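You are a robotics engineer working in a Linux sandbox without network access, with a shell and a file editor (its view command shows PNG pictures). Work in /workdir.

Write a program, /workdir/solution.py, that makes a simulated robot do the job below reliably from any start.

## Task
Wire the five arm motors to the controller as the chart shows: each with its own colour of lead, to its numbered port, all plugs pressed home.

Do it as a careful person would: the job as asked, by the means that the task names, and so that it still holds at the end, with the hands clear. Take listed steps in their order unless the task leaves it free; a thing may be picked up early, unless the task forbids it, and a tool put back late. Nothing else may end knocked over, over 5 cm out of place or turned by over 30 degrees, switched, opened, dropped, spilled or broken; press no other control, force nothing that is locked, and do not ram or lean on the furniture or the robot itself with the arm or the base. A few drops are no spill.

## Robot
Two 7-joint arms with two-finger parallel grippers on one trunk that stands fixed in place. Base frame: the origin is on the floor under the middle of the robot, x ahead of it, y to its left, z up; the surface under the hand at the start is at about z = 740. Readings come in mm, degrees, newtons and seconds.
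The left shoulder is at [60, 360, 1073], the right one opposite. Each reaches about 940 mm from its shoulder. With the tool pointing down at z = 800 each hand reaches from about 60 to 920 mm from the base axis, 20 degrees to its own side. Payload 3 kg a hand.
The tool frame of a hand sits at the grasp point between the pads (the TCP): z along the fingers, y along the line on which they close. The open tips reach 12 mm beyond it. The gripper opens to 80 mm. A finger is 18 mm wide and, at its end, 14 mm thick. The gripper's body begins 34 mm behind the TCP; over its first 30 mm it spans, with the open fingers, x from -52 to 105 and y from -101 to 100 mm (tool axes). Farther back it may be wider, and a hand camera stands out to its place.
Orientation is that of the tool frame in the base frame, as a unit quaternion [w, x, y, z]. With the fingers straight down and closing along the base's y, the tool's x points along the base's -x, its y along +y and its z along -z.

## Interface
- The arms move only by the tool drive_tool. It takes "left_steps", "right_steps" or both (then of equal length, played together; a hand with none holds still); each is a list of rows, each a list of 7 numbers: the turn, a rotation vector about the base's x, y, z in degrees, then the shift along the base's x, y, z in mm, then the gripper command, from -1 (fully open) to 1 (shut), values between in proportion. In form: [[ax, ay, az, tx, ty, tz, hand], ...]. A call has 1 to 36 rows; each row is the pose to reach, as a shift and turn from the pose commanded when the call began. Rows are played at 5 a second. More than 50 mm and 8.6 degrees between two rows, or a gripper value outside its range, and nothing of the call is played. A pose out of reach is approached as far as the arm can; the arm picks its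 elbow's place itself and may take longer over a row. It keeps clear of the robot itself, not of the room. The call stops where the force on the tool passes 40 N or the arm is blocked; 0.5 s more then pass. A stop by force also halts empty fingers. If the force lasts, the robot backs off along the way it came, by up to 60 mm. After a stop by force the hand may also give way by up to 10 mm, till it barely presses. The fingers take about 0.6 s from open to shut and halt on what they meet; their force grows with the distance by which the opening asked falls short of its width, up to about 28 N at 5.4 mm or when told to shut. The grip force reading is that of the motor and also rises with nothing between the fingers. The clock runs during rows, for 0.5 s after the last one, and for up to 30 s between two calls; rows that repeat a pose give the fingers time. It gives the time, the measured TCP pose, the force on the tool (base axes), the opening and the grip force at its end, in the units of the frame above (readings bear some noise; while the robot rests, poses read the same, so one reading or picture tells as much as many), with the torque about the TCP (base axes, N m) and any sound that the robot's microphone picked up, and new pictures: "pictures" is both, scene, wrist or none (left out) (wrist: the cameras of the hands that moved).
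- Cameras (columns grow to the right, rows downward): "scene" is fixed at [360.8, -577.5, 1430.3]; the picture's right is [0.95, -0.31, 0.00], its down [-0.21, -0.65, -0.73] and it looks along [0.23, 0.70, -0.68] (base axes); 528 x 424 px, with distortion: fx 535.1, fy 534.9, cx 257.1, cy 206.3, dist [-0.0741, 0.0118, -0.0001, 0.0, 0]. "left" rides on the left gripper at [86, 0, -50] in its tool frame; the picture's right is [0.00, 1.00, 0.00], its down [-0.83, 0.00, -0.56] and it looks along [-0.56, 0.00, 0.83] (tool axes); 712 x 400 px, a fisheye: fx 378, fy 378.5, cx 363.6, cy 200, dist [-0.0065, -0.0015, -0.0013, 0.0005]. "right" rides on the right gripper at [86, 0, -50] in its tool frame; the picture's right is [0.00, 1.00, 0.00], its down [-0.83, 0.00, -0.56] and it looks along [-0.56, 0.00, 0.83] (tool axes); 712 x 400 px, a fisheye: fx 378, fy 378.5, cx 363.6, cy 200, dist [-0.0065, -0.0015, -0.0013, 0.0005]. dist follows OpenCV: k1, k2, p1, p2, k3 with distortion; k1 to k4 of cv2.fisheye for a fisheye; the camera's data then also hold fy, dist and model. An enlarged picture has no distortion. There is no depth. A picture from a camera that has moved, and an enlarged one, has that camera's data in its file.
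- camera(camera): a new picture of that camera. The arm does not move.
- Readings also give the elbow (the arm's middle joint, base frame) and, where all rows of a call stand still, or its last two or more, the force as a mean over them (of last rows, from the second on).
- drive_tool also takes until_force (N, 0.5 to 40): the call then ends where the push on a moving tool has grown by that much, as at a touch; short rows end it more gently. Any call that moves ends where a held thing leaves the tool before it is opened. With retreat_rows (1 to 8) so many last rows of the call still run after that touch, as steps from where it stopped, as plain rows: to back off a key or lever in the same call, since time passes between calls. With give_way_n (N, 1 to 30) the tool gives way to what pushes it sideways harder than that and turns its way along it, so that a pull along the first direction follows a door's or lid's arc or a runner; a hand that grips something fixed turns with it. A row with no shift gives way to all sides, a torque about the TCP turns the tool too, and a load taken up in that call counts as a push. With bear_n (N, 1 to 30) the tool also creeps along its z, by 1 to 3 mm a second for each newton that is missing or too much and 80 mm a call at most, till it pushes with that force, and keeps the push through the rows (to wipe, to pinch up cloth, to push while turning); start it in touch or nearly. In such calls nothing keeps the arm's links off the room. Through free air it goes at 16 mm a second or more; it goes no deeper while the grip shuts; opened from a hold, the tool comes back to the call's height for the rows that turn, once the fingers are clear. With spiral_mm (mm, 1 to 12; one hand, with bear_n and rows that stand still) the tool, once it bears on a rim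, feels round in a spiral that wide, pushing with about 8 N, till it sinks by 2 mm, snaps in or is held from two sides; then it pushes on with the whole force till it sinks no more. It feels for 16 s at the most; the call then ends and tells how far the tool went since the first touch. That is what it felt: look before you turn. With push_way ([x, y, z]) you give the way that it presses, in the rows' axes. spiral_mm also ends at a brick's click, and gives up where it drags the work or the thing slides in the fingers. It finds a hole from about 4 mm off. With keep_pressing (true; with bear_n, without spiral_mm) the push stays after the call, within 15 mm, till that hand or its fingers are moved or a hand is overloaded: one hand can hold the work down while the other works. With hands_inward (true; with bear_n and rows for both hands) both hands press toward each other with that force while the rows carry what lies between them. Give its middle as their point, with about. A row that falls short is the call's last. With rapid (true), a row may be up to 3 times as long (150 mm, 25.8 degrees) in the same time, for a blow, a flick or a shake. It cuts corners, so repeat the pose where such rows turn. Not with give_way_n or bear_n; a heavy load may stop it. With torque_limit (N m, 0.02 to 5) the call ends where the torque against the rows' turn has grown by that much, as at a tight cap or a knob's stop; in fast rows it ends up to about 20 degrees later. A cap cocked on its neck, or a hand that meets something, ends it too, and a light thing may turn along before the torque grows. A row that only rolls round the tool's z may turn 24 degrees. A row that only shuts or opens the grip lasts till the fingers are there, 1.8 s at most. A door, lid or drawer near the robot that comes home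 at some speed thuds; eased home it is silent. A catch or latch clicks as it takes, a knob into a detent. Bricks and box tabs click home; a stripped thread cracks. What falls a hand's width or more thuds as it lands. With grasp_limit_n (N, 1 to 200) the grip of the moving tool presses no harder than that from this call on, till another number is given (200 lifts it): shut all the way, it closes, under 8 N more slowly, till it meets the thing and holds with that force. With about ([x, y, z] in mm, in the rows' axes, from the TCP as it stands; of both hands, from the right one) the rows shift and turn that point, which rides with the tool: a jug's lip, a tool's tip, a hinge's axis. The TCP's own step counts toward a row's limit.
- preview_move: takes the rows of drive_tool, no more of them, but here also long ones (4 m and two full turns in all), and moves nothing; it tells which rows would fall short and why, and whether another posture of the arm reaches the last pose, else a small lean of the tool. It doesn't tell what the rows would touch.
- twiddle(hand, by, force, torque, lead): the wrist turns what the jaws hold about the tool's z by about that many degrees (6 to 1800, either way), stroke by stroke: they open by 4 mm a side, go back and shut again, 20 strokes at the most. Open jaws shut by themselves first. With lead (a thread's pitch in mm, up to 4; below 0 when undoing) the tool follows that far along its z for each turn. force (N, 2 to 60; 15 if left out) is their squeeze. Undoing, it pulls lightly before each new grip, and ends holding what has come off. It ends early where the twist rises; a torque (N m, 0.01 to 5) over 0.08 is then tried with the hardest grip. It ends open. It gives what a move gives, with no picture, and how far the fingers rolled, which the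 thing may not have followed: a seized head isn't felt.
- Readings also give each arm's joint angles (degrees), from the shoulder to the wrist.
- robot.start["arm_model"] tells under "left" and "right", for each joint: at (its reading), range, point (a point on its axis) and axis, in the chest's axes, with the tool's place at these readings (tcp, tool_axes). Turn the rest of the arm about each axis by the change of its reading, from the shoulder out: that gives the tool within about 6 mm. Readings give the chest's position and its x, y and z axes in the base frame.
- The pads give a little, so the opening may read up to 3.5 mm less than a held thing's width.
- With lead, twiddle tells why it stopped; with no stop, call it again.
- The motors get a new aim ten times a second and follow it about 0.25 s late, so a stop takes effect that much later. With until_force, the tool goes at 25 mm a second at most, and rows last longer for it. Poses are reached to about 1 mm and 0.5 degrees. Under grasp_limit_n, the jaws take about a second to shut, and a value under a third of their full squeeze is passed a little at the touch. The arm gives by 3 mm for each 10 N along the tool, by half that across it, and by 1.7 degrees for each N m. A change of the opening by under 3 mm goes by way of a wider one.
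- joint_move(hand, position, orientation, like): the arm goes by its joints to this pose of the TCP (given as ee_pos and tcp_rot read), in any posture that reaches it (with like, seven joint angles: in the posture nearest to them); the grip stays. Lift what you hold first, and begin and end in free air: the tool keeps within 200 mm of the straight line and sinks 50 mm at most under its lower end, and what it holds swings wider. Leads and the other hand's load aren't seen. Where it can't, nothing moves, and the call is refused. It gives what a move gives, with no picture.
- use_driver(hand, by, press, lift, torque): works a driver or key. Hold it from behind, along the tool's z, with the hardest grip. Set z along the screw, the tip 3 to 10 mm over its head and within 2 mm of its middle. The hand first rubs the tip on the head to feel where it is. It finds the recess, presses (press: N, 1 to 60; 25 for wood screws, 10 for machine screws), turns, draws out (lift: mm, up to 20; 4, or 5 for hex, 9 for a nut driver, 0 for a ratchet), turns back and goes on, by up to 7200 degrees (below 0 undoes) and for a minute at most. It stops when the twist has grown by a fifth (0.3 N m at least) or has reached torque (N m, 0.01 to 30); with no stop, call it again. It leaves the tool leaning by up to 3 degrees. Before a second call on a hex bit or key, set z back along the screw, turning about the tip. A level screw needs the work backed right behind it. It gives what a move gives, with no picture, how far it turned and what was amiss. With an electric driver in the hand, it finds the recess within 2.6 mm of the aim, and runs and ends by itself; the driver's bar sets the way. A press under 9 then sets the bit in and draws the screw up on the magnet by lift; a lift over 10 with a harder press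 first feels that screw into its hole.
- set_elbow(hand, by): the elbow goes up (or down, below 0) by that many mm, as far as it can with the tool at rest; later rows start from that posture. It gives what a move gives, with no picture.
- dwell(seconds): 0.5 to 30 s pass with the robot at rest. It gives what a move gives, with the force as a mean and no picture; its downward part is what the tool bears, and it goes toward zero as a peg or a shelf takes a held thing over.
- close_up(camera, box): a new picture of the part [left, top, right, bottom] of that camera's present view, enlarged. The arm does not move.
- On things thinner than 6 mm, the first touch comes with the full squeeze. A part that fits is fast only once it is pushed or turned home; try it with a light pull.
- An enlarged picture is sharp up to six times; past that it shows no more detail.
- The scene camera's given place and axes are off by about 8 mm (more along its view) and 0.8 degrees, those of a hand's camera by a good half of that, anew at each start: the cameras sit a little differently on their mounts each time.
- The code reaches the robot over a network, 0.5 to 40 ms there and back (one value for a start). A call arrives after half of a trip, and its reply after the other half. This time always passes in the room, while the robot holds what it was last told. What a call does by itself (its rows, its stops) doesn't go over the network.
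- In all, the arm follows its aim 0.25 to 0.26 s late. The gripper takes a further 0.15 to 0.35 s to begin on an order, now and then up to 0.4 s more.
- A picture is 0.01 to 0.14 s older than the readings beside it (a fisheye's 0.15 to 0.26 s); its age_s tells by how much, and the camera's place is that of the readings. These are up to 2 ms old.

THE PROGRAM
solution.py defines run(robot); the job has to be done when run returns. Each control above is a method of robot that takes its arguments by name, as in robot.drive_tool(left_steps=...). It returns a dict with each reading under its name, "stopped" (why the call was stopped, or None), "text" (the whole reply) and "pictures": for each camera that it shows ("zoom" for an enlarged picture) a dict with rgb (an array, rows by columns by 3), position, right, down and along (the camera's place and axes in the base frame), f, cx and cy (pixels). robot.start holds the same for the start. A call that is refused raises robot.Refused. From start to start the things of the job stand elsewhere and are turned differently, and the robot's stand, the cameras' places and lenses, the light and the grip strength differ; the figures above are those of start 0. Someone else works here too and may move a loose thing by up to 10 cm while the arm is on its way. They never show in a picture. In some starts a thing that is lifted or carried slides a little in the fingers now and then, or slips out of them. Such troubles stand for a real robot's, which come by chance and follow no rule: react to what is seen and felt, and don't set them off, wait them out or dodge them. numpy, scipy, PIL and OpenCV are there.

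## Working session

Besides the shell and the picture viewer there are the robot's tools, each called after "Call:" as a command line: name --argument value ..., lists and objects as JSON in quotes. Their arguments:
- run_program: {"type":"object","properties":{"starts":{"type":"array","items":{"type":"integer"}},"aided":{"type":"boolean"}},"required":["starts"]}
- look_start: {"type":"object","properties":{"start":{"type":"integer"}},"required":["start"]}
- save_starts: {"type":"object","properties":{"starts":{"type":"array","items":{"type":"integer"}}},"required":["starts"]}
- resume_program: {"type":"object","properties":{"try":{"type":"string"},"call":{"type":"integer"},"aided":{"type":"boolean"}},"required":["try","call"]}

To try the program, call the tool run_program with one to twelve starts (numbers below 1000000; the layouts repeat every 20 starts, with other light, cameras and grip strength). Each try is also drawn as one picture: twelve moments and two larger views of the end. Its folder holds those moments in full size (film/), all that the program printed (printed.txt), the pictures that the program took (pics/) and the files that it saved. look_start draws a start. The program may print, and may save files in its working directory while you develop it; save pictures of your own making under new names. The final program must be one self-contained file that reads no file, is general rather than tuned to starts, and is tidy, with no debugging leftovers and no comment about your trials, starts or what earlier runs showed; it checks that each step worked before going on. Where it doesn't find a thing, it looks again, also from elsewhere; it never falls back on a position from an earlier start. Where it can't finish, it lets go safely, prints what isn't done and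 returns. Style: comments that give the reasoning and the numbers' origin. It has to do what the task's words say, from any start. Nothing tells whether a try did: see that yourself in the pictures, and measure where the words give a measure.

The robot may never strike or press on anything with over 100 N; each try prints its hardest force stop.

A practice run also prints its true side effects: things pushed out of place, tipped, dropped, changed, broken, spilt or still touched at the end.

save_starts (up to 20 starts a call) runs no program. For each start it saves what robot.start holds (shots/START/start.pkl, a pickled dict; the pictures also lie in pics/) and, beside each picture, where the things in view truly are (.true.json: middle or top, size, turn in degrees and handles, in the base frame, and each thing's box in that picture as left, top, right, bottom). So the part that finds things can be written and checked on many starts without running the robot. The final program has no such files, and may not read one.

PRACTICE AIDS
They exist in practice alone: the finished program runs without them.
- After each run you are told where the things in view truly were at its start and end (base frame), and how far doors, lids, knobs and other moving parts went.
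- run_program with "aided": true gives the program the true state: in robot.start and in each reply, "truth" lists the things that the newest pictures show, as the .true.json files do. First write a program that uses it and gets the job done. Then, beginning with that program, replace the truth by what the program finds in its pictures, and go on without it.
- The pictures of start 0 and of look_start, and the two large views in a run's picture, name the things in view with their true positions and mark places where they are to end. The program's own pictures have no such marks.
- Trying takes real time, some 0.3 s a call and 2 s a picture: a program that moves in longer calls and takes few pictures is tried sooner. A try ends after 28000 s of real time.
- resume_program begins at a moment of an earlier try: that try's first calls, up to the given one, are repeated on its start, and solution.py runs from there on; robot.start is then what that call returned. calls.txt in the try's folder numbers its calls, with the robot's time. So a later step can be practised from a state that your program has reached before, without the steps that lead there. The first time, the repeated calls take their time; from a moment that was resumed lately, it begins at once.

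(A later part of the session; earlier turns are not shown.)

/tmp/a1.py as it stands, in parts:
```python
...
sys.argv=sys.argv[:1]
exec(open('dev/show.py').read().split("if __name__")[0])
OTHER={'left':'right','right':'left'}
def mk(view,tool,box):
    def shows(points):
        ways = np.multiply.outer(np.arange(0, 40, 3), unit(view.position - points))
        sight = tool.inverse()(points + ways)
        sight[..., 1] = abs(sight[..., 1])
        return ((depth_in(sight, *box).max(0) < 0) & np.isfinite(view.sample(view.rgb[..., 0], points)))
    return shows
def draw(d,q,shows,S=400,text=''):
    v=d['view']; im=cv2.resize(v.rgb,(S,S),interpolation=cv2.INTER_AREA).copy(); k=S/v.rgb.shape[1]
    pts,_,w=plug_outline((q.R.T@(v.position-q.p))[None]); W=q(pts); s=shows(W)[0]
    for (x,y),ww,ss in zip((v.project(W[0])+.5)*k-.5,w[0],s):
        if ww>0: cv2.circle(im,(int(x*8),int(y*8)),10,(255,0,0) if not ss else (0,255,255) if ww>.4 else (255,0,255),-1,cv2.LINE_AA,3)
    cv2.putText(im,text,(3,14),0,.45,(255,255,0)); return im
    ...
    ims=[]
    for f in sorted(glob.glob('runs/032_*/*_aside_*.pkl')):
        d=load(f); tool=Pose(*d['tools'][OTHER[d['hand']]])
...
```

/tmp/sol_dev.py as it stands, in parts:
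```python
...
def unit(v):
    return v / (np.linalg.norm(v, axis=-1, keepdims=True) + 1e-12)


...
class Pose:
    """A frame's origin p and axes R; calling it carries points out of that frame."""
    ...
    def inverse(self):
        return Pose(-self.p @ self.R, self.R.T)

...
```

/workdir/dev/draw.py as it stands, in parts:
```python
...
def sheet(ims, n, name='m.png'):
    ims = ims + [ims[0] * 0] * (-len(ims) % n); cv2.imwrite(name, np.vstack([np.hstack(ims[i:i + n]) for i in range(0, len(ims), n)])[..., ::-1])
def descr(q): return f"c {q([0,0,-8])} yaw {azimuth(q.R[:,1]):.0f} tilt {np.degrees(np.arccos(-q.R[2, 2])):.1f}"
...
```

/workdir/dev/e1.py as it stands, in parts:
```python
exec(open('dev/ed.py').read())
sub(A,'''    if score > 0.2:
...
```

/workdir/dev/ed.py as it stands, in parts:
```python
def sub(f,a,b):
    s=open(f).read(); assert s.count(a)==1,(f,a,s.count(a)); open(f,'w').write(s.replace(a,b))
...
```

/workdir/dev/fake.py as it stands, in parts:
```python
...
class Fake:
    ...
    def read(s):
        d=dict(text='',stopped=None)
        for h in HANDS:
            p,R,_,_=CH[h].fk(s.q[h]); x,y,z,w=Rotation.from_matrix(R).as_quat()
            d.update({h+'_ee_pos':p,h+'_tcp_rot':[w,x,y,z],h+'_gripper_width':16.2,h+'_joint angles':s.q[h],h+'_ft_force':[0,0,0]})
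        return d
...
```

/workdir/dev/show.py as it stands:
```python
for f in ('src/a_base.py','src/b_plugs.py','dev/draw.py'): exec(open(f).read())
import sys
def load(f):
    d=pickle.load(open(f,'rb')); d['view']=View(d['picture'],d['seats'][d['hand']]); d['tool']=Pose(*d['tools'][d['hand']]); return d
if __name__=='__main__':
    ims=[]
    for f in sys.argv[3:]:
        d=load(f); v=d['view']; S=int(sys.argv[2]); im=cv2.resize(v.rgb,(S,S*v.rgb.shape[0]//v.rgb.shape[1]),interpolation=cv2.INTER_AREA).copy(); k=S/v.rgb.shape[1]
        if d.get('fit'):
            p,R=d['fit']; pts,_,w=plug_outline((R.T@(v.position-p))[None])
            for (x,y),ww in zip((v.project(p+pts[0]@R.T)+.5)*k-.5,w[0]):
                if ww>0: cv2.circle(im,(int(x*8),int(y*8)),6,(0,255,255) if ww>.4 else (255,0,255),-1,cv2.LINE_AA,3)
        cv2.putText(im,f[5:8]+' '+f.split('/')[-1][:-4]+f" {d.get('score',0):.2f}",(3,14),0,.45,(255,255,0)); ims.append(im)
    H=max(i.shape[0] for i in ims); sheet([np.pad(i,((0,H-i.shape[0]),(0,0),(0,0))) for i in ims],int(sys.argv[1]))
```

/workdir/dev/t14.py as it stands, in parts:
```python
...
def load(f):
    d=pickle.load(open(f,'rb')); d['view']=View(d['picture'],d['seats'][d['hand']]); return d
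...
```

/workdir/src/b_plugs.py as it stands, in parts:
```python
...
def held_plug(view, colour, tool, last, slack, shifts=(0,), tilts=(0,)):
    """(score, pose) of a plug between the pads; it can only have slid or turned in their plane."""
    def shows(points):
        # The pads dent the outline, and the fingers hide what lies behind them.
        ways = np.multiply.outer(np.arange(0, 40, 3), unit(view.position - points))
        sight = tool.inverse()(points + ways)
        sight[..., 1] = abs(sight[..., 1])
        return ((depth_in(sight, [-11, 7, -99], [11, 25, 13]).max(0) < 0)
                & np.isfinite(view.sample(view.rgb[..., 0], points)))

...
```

View /workdir/m.png

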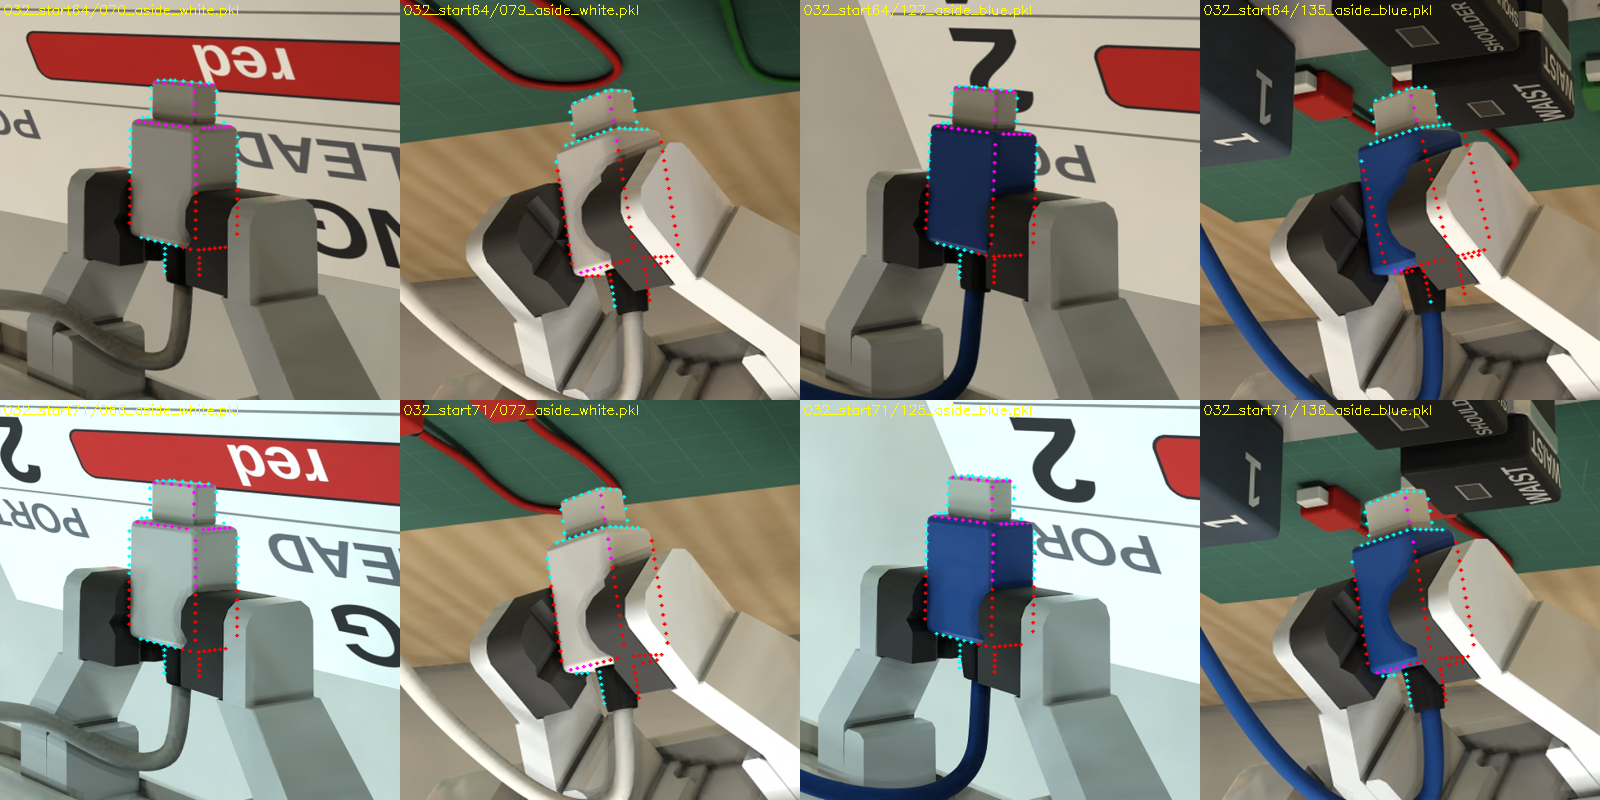

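```bash
cd /workdir && cat dev/ed.py && python3 - <<'EOF'
exec(open('dev/ed.py').read())
sub(B,"""        # The pads dent the outline, and the fingers hide what lies behind them.
        ways = np.multiply.outer(np.arange(0, 40, 3), unit(view.position - points))""","""        # A finger spoils an edge where the line of sight runs through it or along its pad.
        ways = np.multiply.outer(np.arange(5, 40, 3), unit(view.position - points))""")
EOF
cat > /tmp/a2.py <<'EOF'
exec(open('/tmp/a1.py').read().split("if __name__")[0].replace('np.arange(0, 40, 3)','np.arange(5, 40, 3)'))
ims=[]
for f in sorted(glob.glob('runs/032_*/*_aside_*.pkl')):
    d=load(f); tool=Pose(*d['tools'][OTHER[d['hand']]]); last=Pose(*d['last'])
    sc,q=held_plug(d['view'],d['colour'],tool,last,*d['search'])
    n=int(f.split('/')[-1][:3]); d2=load(glob.glob(f.rsplit('/',1)[0]+f'/{n+1:03d}_held*')[0])
    sc2,q2=held_plug(d2['view'],d['colour'],tool,tool.inverse()@q,*d2['search'])
    T=min([t for t in d2['truth'] if t['name']==d['colour']+' plug'],key=lambda t:np.linalg.norm(q.p-t['centre']))
    print(f[5:],f"{d['score']:.2f}->{sc:.2f}",descr(Pose(*d['fit'])),'|',descr(q),f'| {sc2:.2f}',descr(q2),'| true',T['centre'],T.get('tilt'))
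    ims.append(draw(d,q,mk(d['view'],tool,([-11,7,-99],[11,25,13])),text=f[5:]))
    ims.append(draw(d2,q2,mk(d2['view'],tool,([-11,7,-99],[11,25,13])),text=f[5:]))
sheet(ims,4)
EOF
python3 /tmp/a2.py
```

```text
def sub(f,a,b):
    s=open(f).read(); assert s.count(a)==1,(f,a,s.count(a)); open(f,'w').write(s.replace(a,b))
def between(f,a,b,new):
    s=open(f).read(); i=s.index(a); j=s.index(b,i) if b else len(s); open(f,'w').write(s[:i]+new+s[j:])
A,B,C,D=['src/'+f for f in ('a_base.py','b_plugs.py','c_arms.py','d_job.py')]Traceback (most recent call last):
  File "/tmp/a2.py", line 1, in <module>
    exec(open('/tmp/a1.py').read().split("if __name__")[0].replace('np.arange(0, 40, 3)','np.arange(5, 40, 3)'))
    ~~~~^^^^^^^^^^^^^^^^^^^^^^^^^^^^^^^^^^^^^^^^^^^^^^^^^^^^^^^^^^^^^^^^^^^^^^^^^^^^^^^^^^^^^^^^^^^^^^^^^^^^^^^^
  File "<string>", line 3
    exec(open('dev/show.py').read().split("
                                          ^
SyntaxError: unterminated string literal (detected at line 3)
```

View /workdir/m.png

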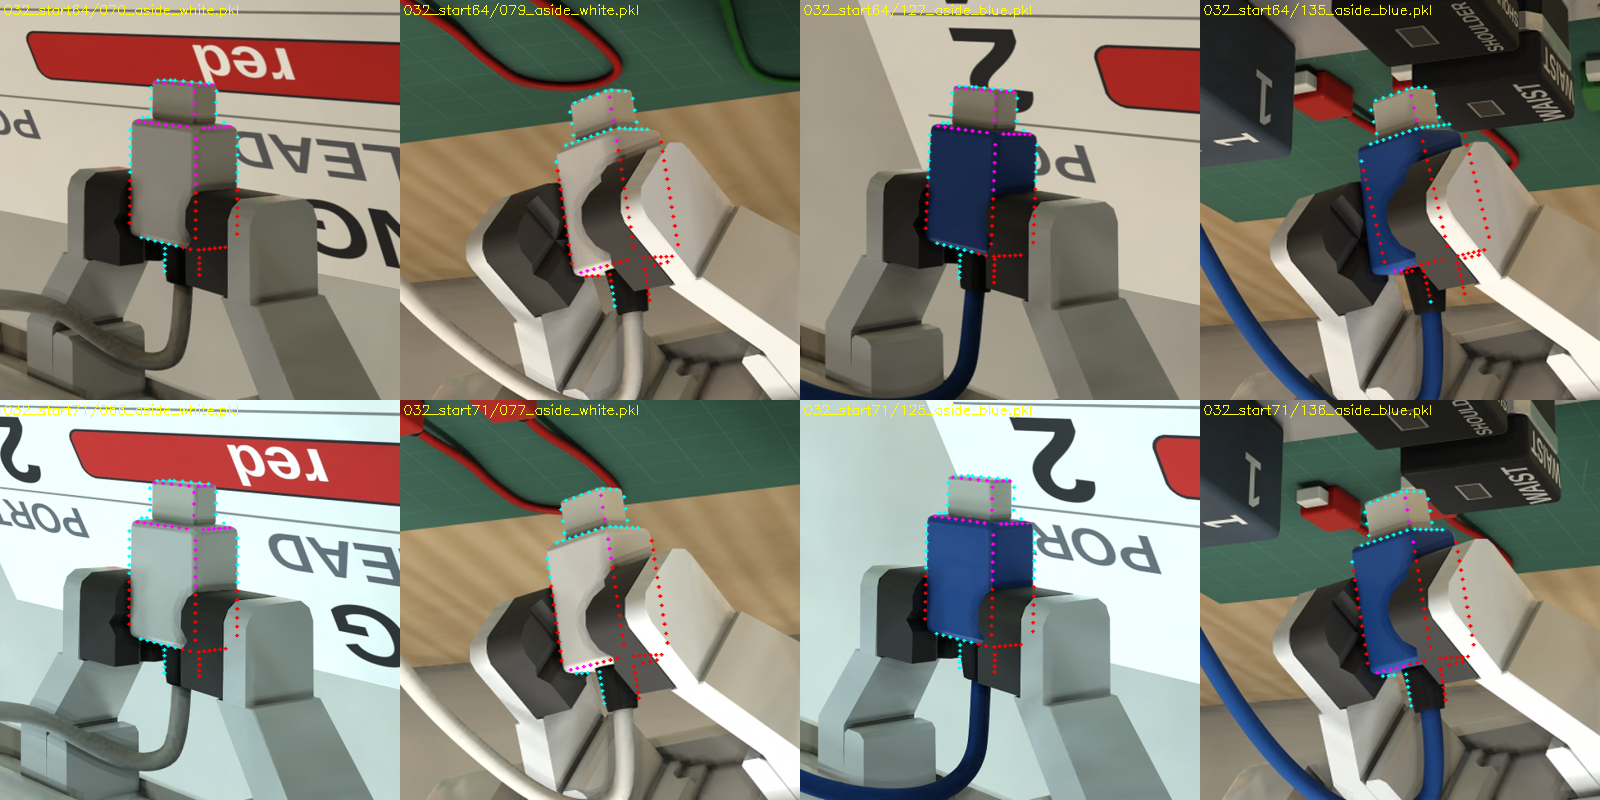

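```bash
cd /workdir && sed -i '1s/.*/exec(open("\/tmp\/a1.py").read().rsplit("if __name__",1)[0].replace("np.arange(0, 40, 3)","np.arange(5, 40, 3)"))/' /tmp/a2.py && python3 /tmp/a2.py
```

```text
032_start64/070_aside_white.pkl 0.53->0.58 c [691.1  -9.9 933.5] yaw 90 tilt 1.3 | c [691.2  -9.9 933.5] yaw 90 tilt 1.5 | 0.47 c [691.2 -10.  933.5] yaw 90 tilt 1.5 | true [691.0, -10.0, 934.0] 1
032_start64/079_aside_white.pkl 0.57->0.67 c [535.6  58.6 873.3] yaw 25 tilt 12.5 | c [535.7  58.9 873.2] yaw 25 tilt 11.9 | 0.54 c [535.7  58.6 873.2] yaw 25 tilt 11.9 | true [535.0, 58.0, 874.0] 12
032_start64/127_aside_blue.pkl 0.52->0.59 c [ 690.8 -133.4  934.1] yaw 90 tilt 3.6 | c [ 690.9 -133.5  934.1] yaw 90 tilt 4.1 | 0.30 c [ 690.9 -133.1  934.1] yaw 90 tilt 4.1 | true [690.0, -133.0, 935.0] 4
032_start64/135_aside_blue.pkl 0.59->0.62 c [536.2 -65.7 872.1] yaw 25 tilt 19.0 | c [536.9 -66.8 873.1] yaw 25 tilt 10.3 | 0.48 c [536.7 -66.9 873.1] yaw 25 tilt 10.3 | true [536.0, -68.0, 873.0] 11
032_start71/066_aside_white.pkl 0.57->0.62 c [737.5  -9.8 933.5] yaw 91 tilt 0.3 | c [737.7  -9.9 933.6] yaw 91 tilt 0.1 | 0.45 c [737.7 -10.2 933.5] yaw 91 tilt 0.1 | true [738.0, -10.0, 934.0] 1
032_start71/077_aside_white.pkl 0.58->0.65 c [583.8  53.9 873.8] yaw 25 tilt 12.4 | c [583.7  53.8 873.9] yaw 25 tilt 12.6 | 0.63 c [583.9  53.7 873.7] yaw 25 tilt 12.6 | true [584.0, 54.0, 874.0] 13
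032_start71/125_aside_blue.pkl 0.53->0.59 c [ 737.5 -134.6  933.5] yaw 91 tilt 1.9 | c [ 737.9 -134.8  933.5] yaw 90 tilt 1.0 | 0.45 c [ 738.5 -134.8  933.8] yaw 91 tilt 0.9 | true [739.0, -135.0, 934.0] 0
032_start71/136_aside_blue.pkl 0.51->0.61 c [585.9 -68.6 877.2] yaw 25 tilt 12.9 | c [585.8 -68.6 877.2] yaw 25 tilt 12.9 | 0.39 c [586.  -68.6 877.2] yaw 25 tilt 12.9 | true [586.0, -68.0, 877.0] 13
```

View /workdir/m.png

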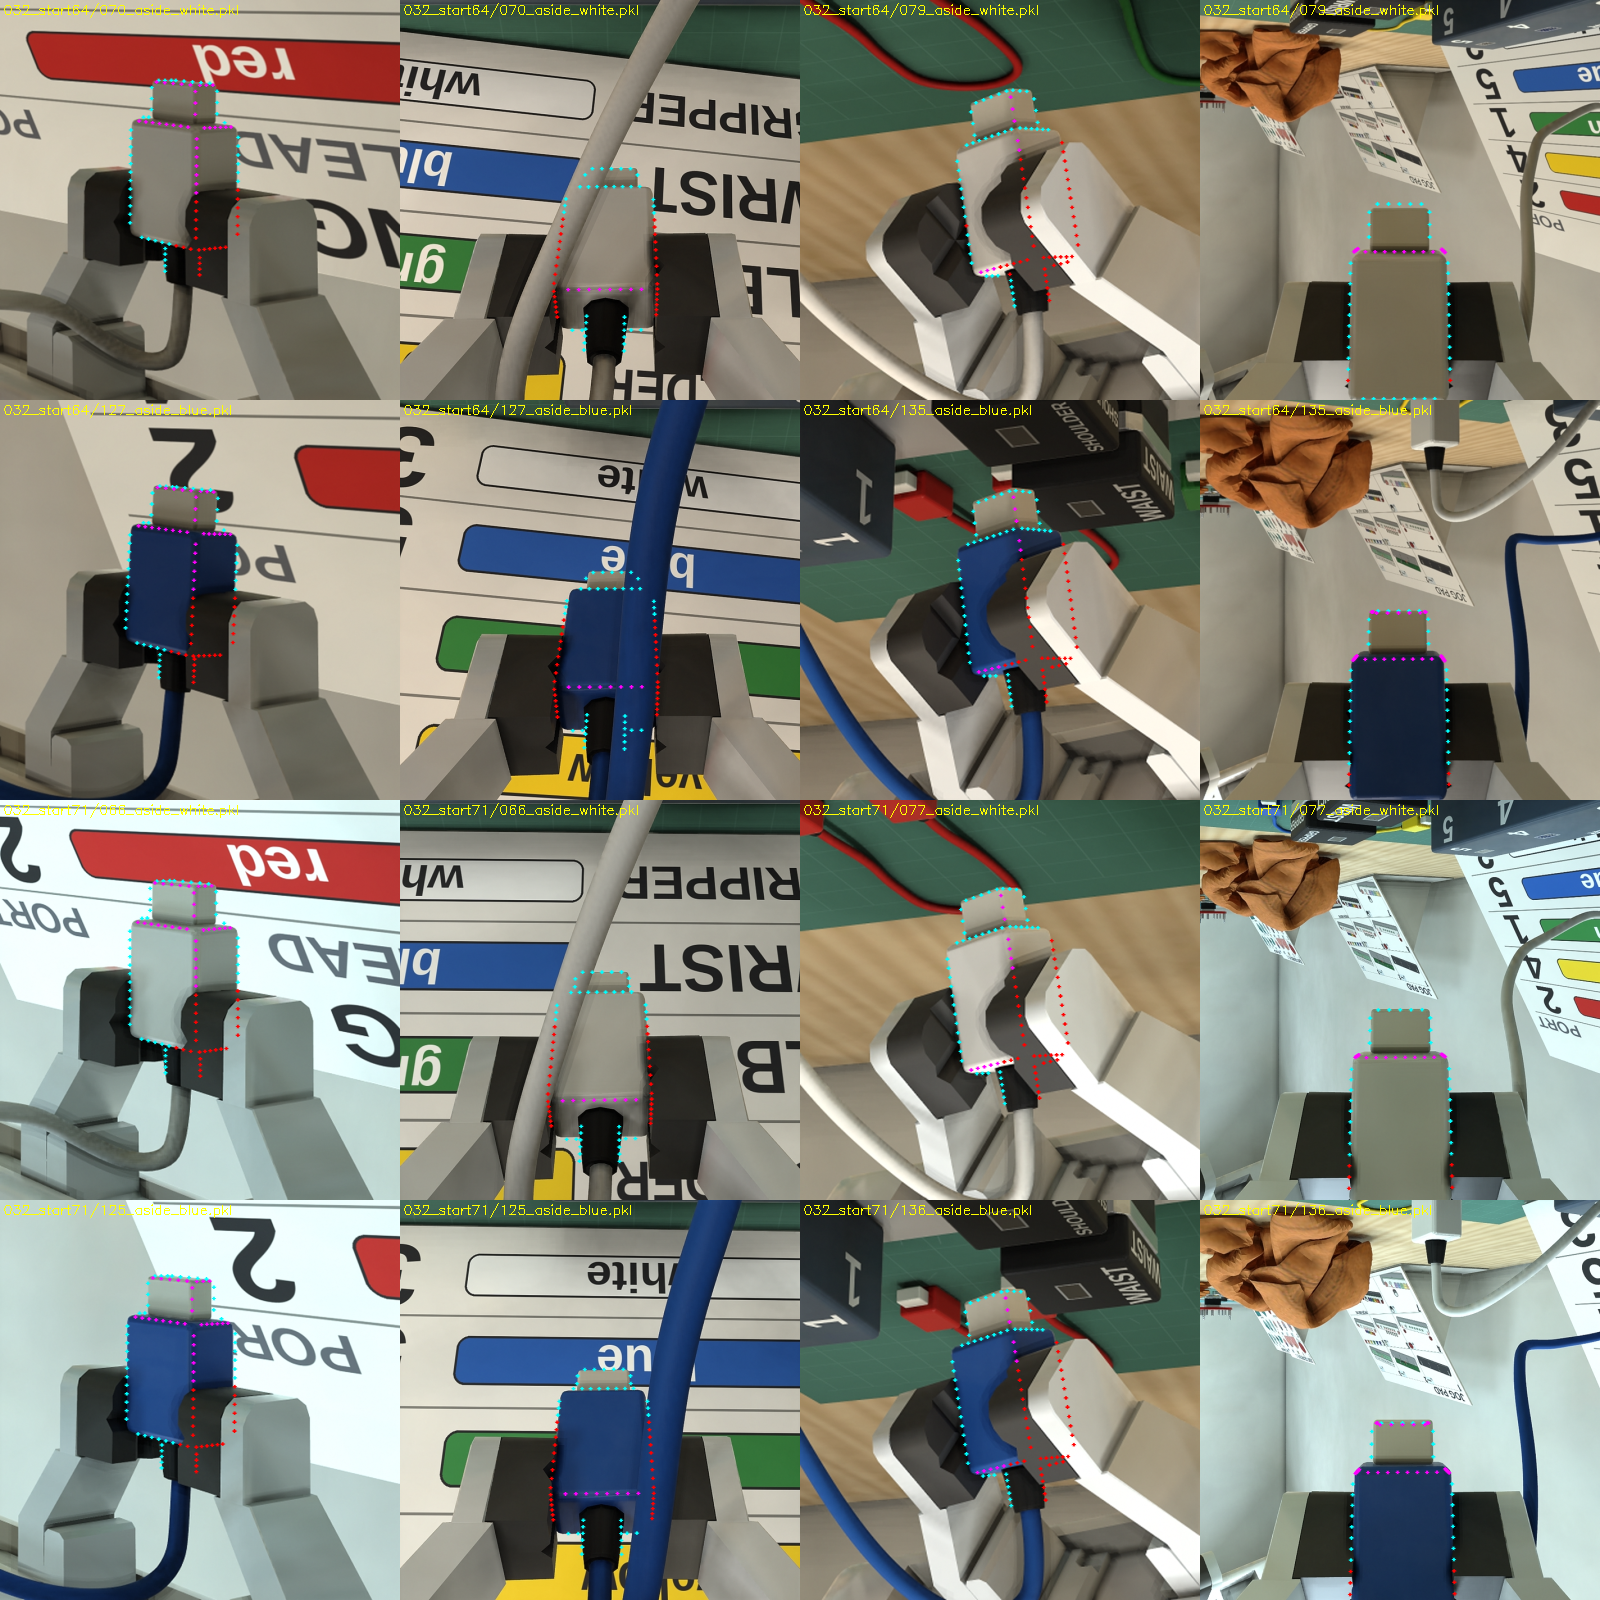

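```bash
cd /workdir && export OMP_NUM_THREADS=1 OPENBLAS_NUM_THREADS=1 && cat > /tmp/a3.py <<'EOF'
exec(open("/tmp/a1.py").read().rsplit("if __name__",1)[0].replace("np.arange(0, 40, 3)","np.arange(5, 40, 3)"))
R={}
for f in sorted(glob.glob('runs/029_*/*_held_*.pkl')+glob.glob('runs/030_*/*_held_*.pkl')+glob.glob('runs/032_*/*_held_*.pkl')):
    d=load(f); last=Pose(*d['last']); kind=d['kind'][d['hand']]
    if 'search' in d and d['search'][0][0]<1: continue
    sc,q=held_plug(d['view'],d['colour'],d['tool'],last,[6, 1, 6, 2, 8, 2], (-4, 0, 4))
    Ts=[t for t in d['truth'] if t['name']==d['colour']+' plug']
    T=min(Ts,key=lambda t:np.linalg.norm(q.p-t['centre'])) if Ts else None
    tl=np.degrees(np.arccos(-q.R[2,2]))
    R.setdefault(kind,[]).append((sc,d['score'],f[5:],np.linalg.norm(q([0,0,-8])-T['centre']) if T else -1,tl-T.get('tilt',0) if T else 0))
for k,v in R.items():
    v.sort(); print(k,len(v),'err',np.percentile([x[3] for x in v],[50,90,100]),'tilt',np.percentile([abs(x[4]) for x in v],[50,90,100]))
    for x in v[:6]: print('   %.2f (was %.2f) %s err %.1f tilt %.1f'%x)
EOF
python3 /tmp/a3.py
```

```text
side 24 err [1.3 1.9 2.9] tilt [ 0.5  2.1 10.3]
   0.70 (was 0.70) 030_start67/035_held_yellow.pkl err 2.9 tilt 10.3
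   0.76 (was 0.73) 030_start67/267_held_blue.pkl err 1.7 tilt -0.0
   0.77 (was 0.77) 032_start71/108_held_blue.pkl err 1.4 tilt -0.5
   0.77 (was 0.77) 032_start64/053_held_white.pkl err 1.2 tilt -1.0
   0.77 (was 0.77) 032_start64/110_held_blue.pkl err 1.9 tilt -2.8
   0.78 (was 0.73) 030_start78/269_held_blue.pkl err 0.6 tilt -1.1
slant 47 err [1.2 1.9 2.4] tilt [ 1.9  4.9 12.4]
   0.59 (was 0.58) 030_start78/286_held_blue.pkl err 0.4 tilt -3.2
   0.62 (was 0.74) 029_start53/185_held_white.pkl err 0.4 tilt 0.9
   0.63 (was 0.74) 029_start59/076_held_yellow.pkl err 1.3 tilt -0.2
   0.63 (was 0.62) 030_start78/114_held_green.pkl err 0.7 tilt -1.4
   0.64 (was 0.73) 030_start78/229_held_red.pkl err 1.2 tilt -4.7
   0.64 (was 0.77) 030_start78/176_held_white.pkl err 1.0 tilt -12.4
rear 40 err [2.2 2.9 7.1] tilt [ 1.4  3.4 11.4]
   0.36 (was 0.50) 029_start59/326_held_blue.pkl err 7.1 tilt -8.7
   0.39 (was 0.45) 030_start78/168_held_white.pkl err 0.9 tilt -0.3
   0.42 (was 0.48) 030_start78/170_held_white.pkl err 4.7 tilt -0.6
   0.42 (was 0.46) 030_start78/289_held_blue.pkl err 1.3 tilt -0.1
   0.44 (was 0.47) 029_start53/329_held_blue.pkl err 2.3 tilt -1.3
   0.45 (was 0.50) 029_start59/208_held_white.pkl err 1.9 tilt -0.9
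```

```bash
cd /workdir && cp -r src /tmp/src_before_tidy && awk 'length>100{print FILENAME":"FNR": "length}' src/*.py | tr '\n' ' '; python3 -c "import pyflakes" ; python3 -c "import pycodestyle"; cat /tmp/h7.py; cat dev/slip.py; cat /tmp/plan.py; cat dev/fake.py | head -60; cat /tmp/q.py
```

```text
src/a_base.py:218: 107 src/a_base.py:269: 109 src/b_plugs.py:20: 104 src/b_plugs.py:59: 107 src/b_plugs.py:64: 101 src/b_plugs.py:67: 107 src/b_plugs.py:72: 101 src/b_plugs.py:76: 108 src/b_plugs.py:114: 104 src/b_plugs.py:129: 112 src/b_plugs.py:183: 110 src/b_plugs.py:190: 101 src/b_plugs.py:195: 101 src/b_plugs.py:208: 105 src/c_arms.py:53: 105 src/c_arms.py:77: 103 src/c_arms.py:95: 102 src/c_arms.py:100: 106 src/c_arms.py:102: 108 src/c_arms.py:108: 117 src/c_arms.py:109: 110 src/c_arms.py:154: 104 src/c_arms.py:155: 108 src/c_arms.py:167: 104 src/d_job.py:50: 111 src/d_job.py:57: 109 src/d_job.py:60: 114 src/d_job.py:63: 107 src/d_job.py:85: 112 src/d_job.py:97: 103 src/d_job.py:113: 113 src/d_job.py:145: 101 src/d_job.py:157: 105 src/d_job.py:160: 113 src/d_job.py:163: 106 src/d_job.py:191: 102 src/d_job.py:194: 102 src/d_job.py:198: 105 src/d_job.py:216: 110 src/d_job.py:224: 119 src/d_job.py:246: 101 src/d_job.py:272: 111 src/d_job.py:285: 102 src/d_job.py:286: 113 src/d_job.py:297: 101 src/d_job.py:309: 108 src/d_job.py:316: 111 src/d_job.py:348: 104 src/d_job.py:349: 112 src/d_job.py:355: 113 src/d_job.py:379: 102 src/d_job.py:409: 102 src/d_job.py:415: 106 src/d_job.py:475: 119 src/d_job.py:505: 103 import glob,pickle,collections,numpy as np
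for run in sorted(glob.glob('runs/030_*')):
    S=collections.defaultdict(list)
    for f in sorted(glob.glob(run+'/[0-9]*.pkl')):
        d=pickle.load(open(f,'rb'))
        if not d.get('board'): continue
        for t in d['truth']:
            if t['name'].endswith('plug') and 795<t['centre'][2]<803:
                k=t['name'][0]+('P' if t['centre'][0]>d['board'][0][0]+50 else 'M'); v=(int(t['centre'][2]),t.get('tilt',0))
                if not S[k] or S[k][-1]!=v: S[k].append(v)
    print(run[5:],dict(S))
d=pickle.load(open('runs/029_start59/357_home_blue.pkl','rb'))
for t in d['truth']: print({k:v for k,v in t.items() if k!='box'})

# drops a plug unknown to the program: PLANS[parity] = [(colour, phase, nth drive in it, kind of grip, share of rows)]
_D.phase, _D.count, _D.done = None, 0, set()
def _phase(name):
    f = getattr(Job, name)
    def g(self, hand, *a):
        _D.phase, _D.count = name + ''.join(a), 0
        try: return f(self, hand, *a)
        finally: _D.phase = None
    setattr(Job, name, g)
for _n in ('take', 'hand_over', 'set_port', 'set_motor'): _phase(_n)
_drive = Arms.drive
def drive(self, rows, **options):
    job = _D.job; _D.count += 1
    for plan in PLANS[int(job.board is not None and CHOOSE(job))]:
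        colour, phase, nth, kind, share = plan
        if (colour, phase, nth) == (job.colour, _D.phase, _D.count) and plan not in _D.done:
            _D.done.add(plan); hand = [h for h in HANDS if job.kind[h] == kind][0]
            _drive(self, {h: r[:max(1, int(len(r) * share))] for h, r in rows.items()}, **options)
            _log('SLIP', plan, hand, self.pose(hand).p, show=True)
            self.robot.drive_tool(**{hand + '_steps': [[0] * 6 + [0.1]] * 3})
            self.robot.drive_tool(**{hand + '_steps': [[0] * 6 + [1]] * 1})
            _drive(self, {hand: np.zeros((1, 6))})
            return 'the held thing left the tool'
    return _drive(self, rows, **options)
Arms.drive = drive

CHOOSE = lambda job: job.board.p[1] > 20
PLANS = [[('yellow', 'takeside', 1, 'any', .6), ('green', 'set_port', 1, 'slant', .7), ('red', 'set_motor', 1, 'slant', .5), ('blue', 'takeslant', 1, 'rear', .7)],
         [('yellow', 'set_port', 1, 'rear', .7), ('green', 'set_motor', 1, 'slant', .8), ('red', 'hand_over', 3, 'side', .3), ('blue', 'hand_over', 1, 'side', .6)]]
exec(open('dev/body.py').read().split("if __name__")[0])
class Fake:
    class Refused(Exception): pass
    def __init__(s):
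        s.q={'left':np.array([26,-2,-24,119,-1,62,-87.]),'right':np.array([21,0,-10,117,0,63,-80.])}; s.w={h:80 for h in HANDS}; s.log=[]; s.n=0
        s.start=dict(s.read(),pictures=start['pictures'])
    def read(s):
        d=dict(text='',stopped=None)
        for h in HANDS:
            p,R,_,_=CH[h].fk(s.q[h]); x,y,z,w=Rotation.from_matrix(R).as_quat()
            d.update({h+'_ee_pos':p,h+'_tcp_rot':[w,x,y,z],h+'_gripper_width':16.2,h+'_joint angles':s.q[h],h+'_ft_force':[0,0,0]})
        return d
    def drive_tool(s,**kw):
        hs=[h for h in HANDS if h+'_steps' in kw]; P0={h:CH[h].fk(s.q[h])[:2] for h in hs}
        for k in range(len(kw[hs[0]+'_steps'])):
            s.n+=1
            for h in hs:
                r=np.array(kw[h+'_steps'][k]); q=CH[h].ik(P0[h][0]+r[3:6],turn(r[:3])@P0[h][1],s.q[h])
                if q is None: raise RuntimeError(f'IK {h} row {k} {P0[h][0]+r[3:6]} {s.q[h].round()}')
                s.q[h]=q
            s.log.append((*clear(s.q['left'],s.q['right']),k,round(np.linalg.norm(CH['left'].fk(s.q['left'])[0]-CH['right'].fk(s.q['right'])[0]))))
        return s.read()
    def worst(s):
        w=min(s.log); d=max(l[-1] for l in s.log); s.log=[]; return f'{w[0]}{w[1][0]}{w[2][0]}@{w[3]}/{d}'
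def make(board,row):
    r=Fake(); j=Job(r); j.board=Pose([*board,790]); j.chart=Pose([board[0]+190,board[1]-60,740]); j.motor,j.colour,j.port=row
    j.check_hold=lambda h:None; j.insert=lambda h,n: j.arms.go({h:j.socket(n)@j.held[h].inverse()})
    return r,j
ROWS5=[('WAIST','red','2'),('SHOULDER','yellow','4'),('ELBOW','green','1'),('WRIST','blue','5'),('GRIPPER','white','3')]
exec(open('dev/fake.py').read())
for board in ((580,40),(580,-10),(580,-60),(630,-60),(630,40)):
  for row in ROWS5:
    r,j=make(board,row); j.check_hold=lambda *a,**k:None
    for hand in j.port_hands():
        r,j=make(board,row); j.check_hold=lambda *a,**k:None; other=OTHER[hand]
        j.held={hand:GRIPS['rear'].inverse(),other:GRIPS['slant'].inverse()}
        try:
            spot=Pose([440,90*SIDE[hand],1190],aim(-76*SIDE[other],90)); R=aim(inward(hand),100)
            j.arms.go({hand:Pose(spot.p-j.trail(hand,R),R),other:(spot@grip(28,20)).back(140)}); j.arms.go({other:spot@grip(28,20)}); r.log=[]
            j.set_port(hand); a=r.worst(); j.set_motor(other); b=r.worst()
            print(board,row[1],hand,a,b,r.q[hand].round(),r.q[other].round())
        except Exception as e: print(board,row[1],hand,'FAIL',e)Traceback (most recent call last):
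  File "<string>", line 1, in <module>
    import pyflakes
ModuleNotFoundError: No module named 'pyflakes'
Traceback (most recent call last):
  File "<string>", line 1, in <module>
    import pycodestyle
ModuleNotFoundError: No module named 'pycodestyle'
```

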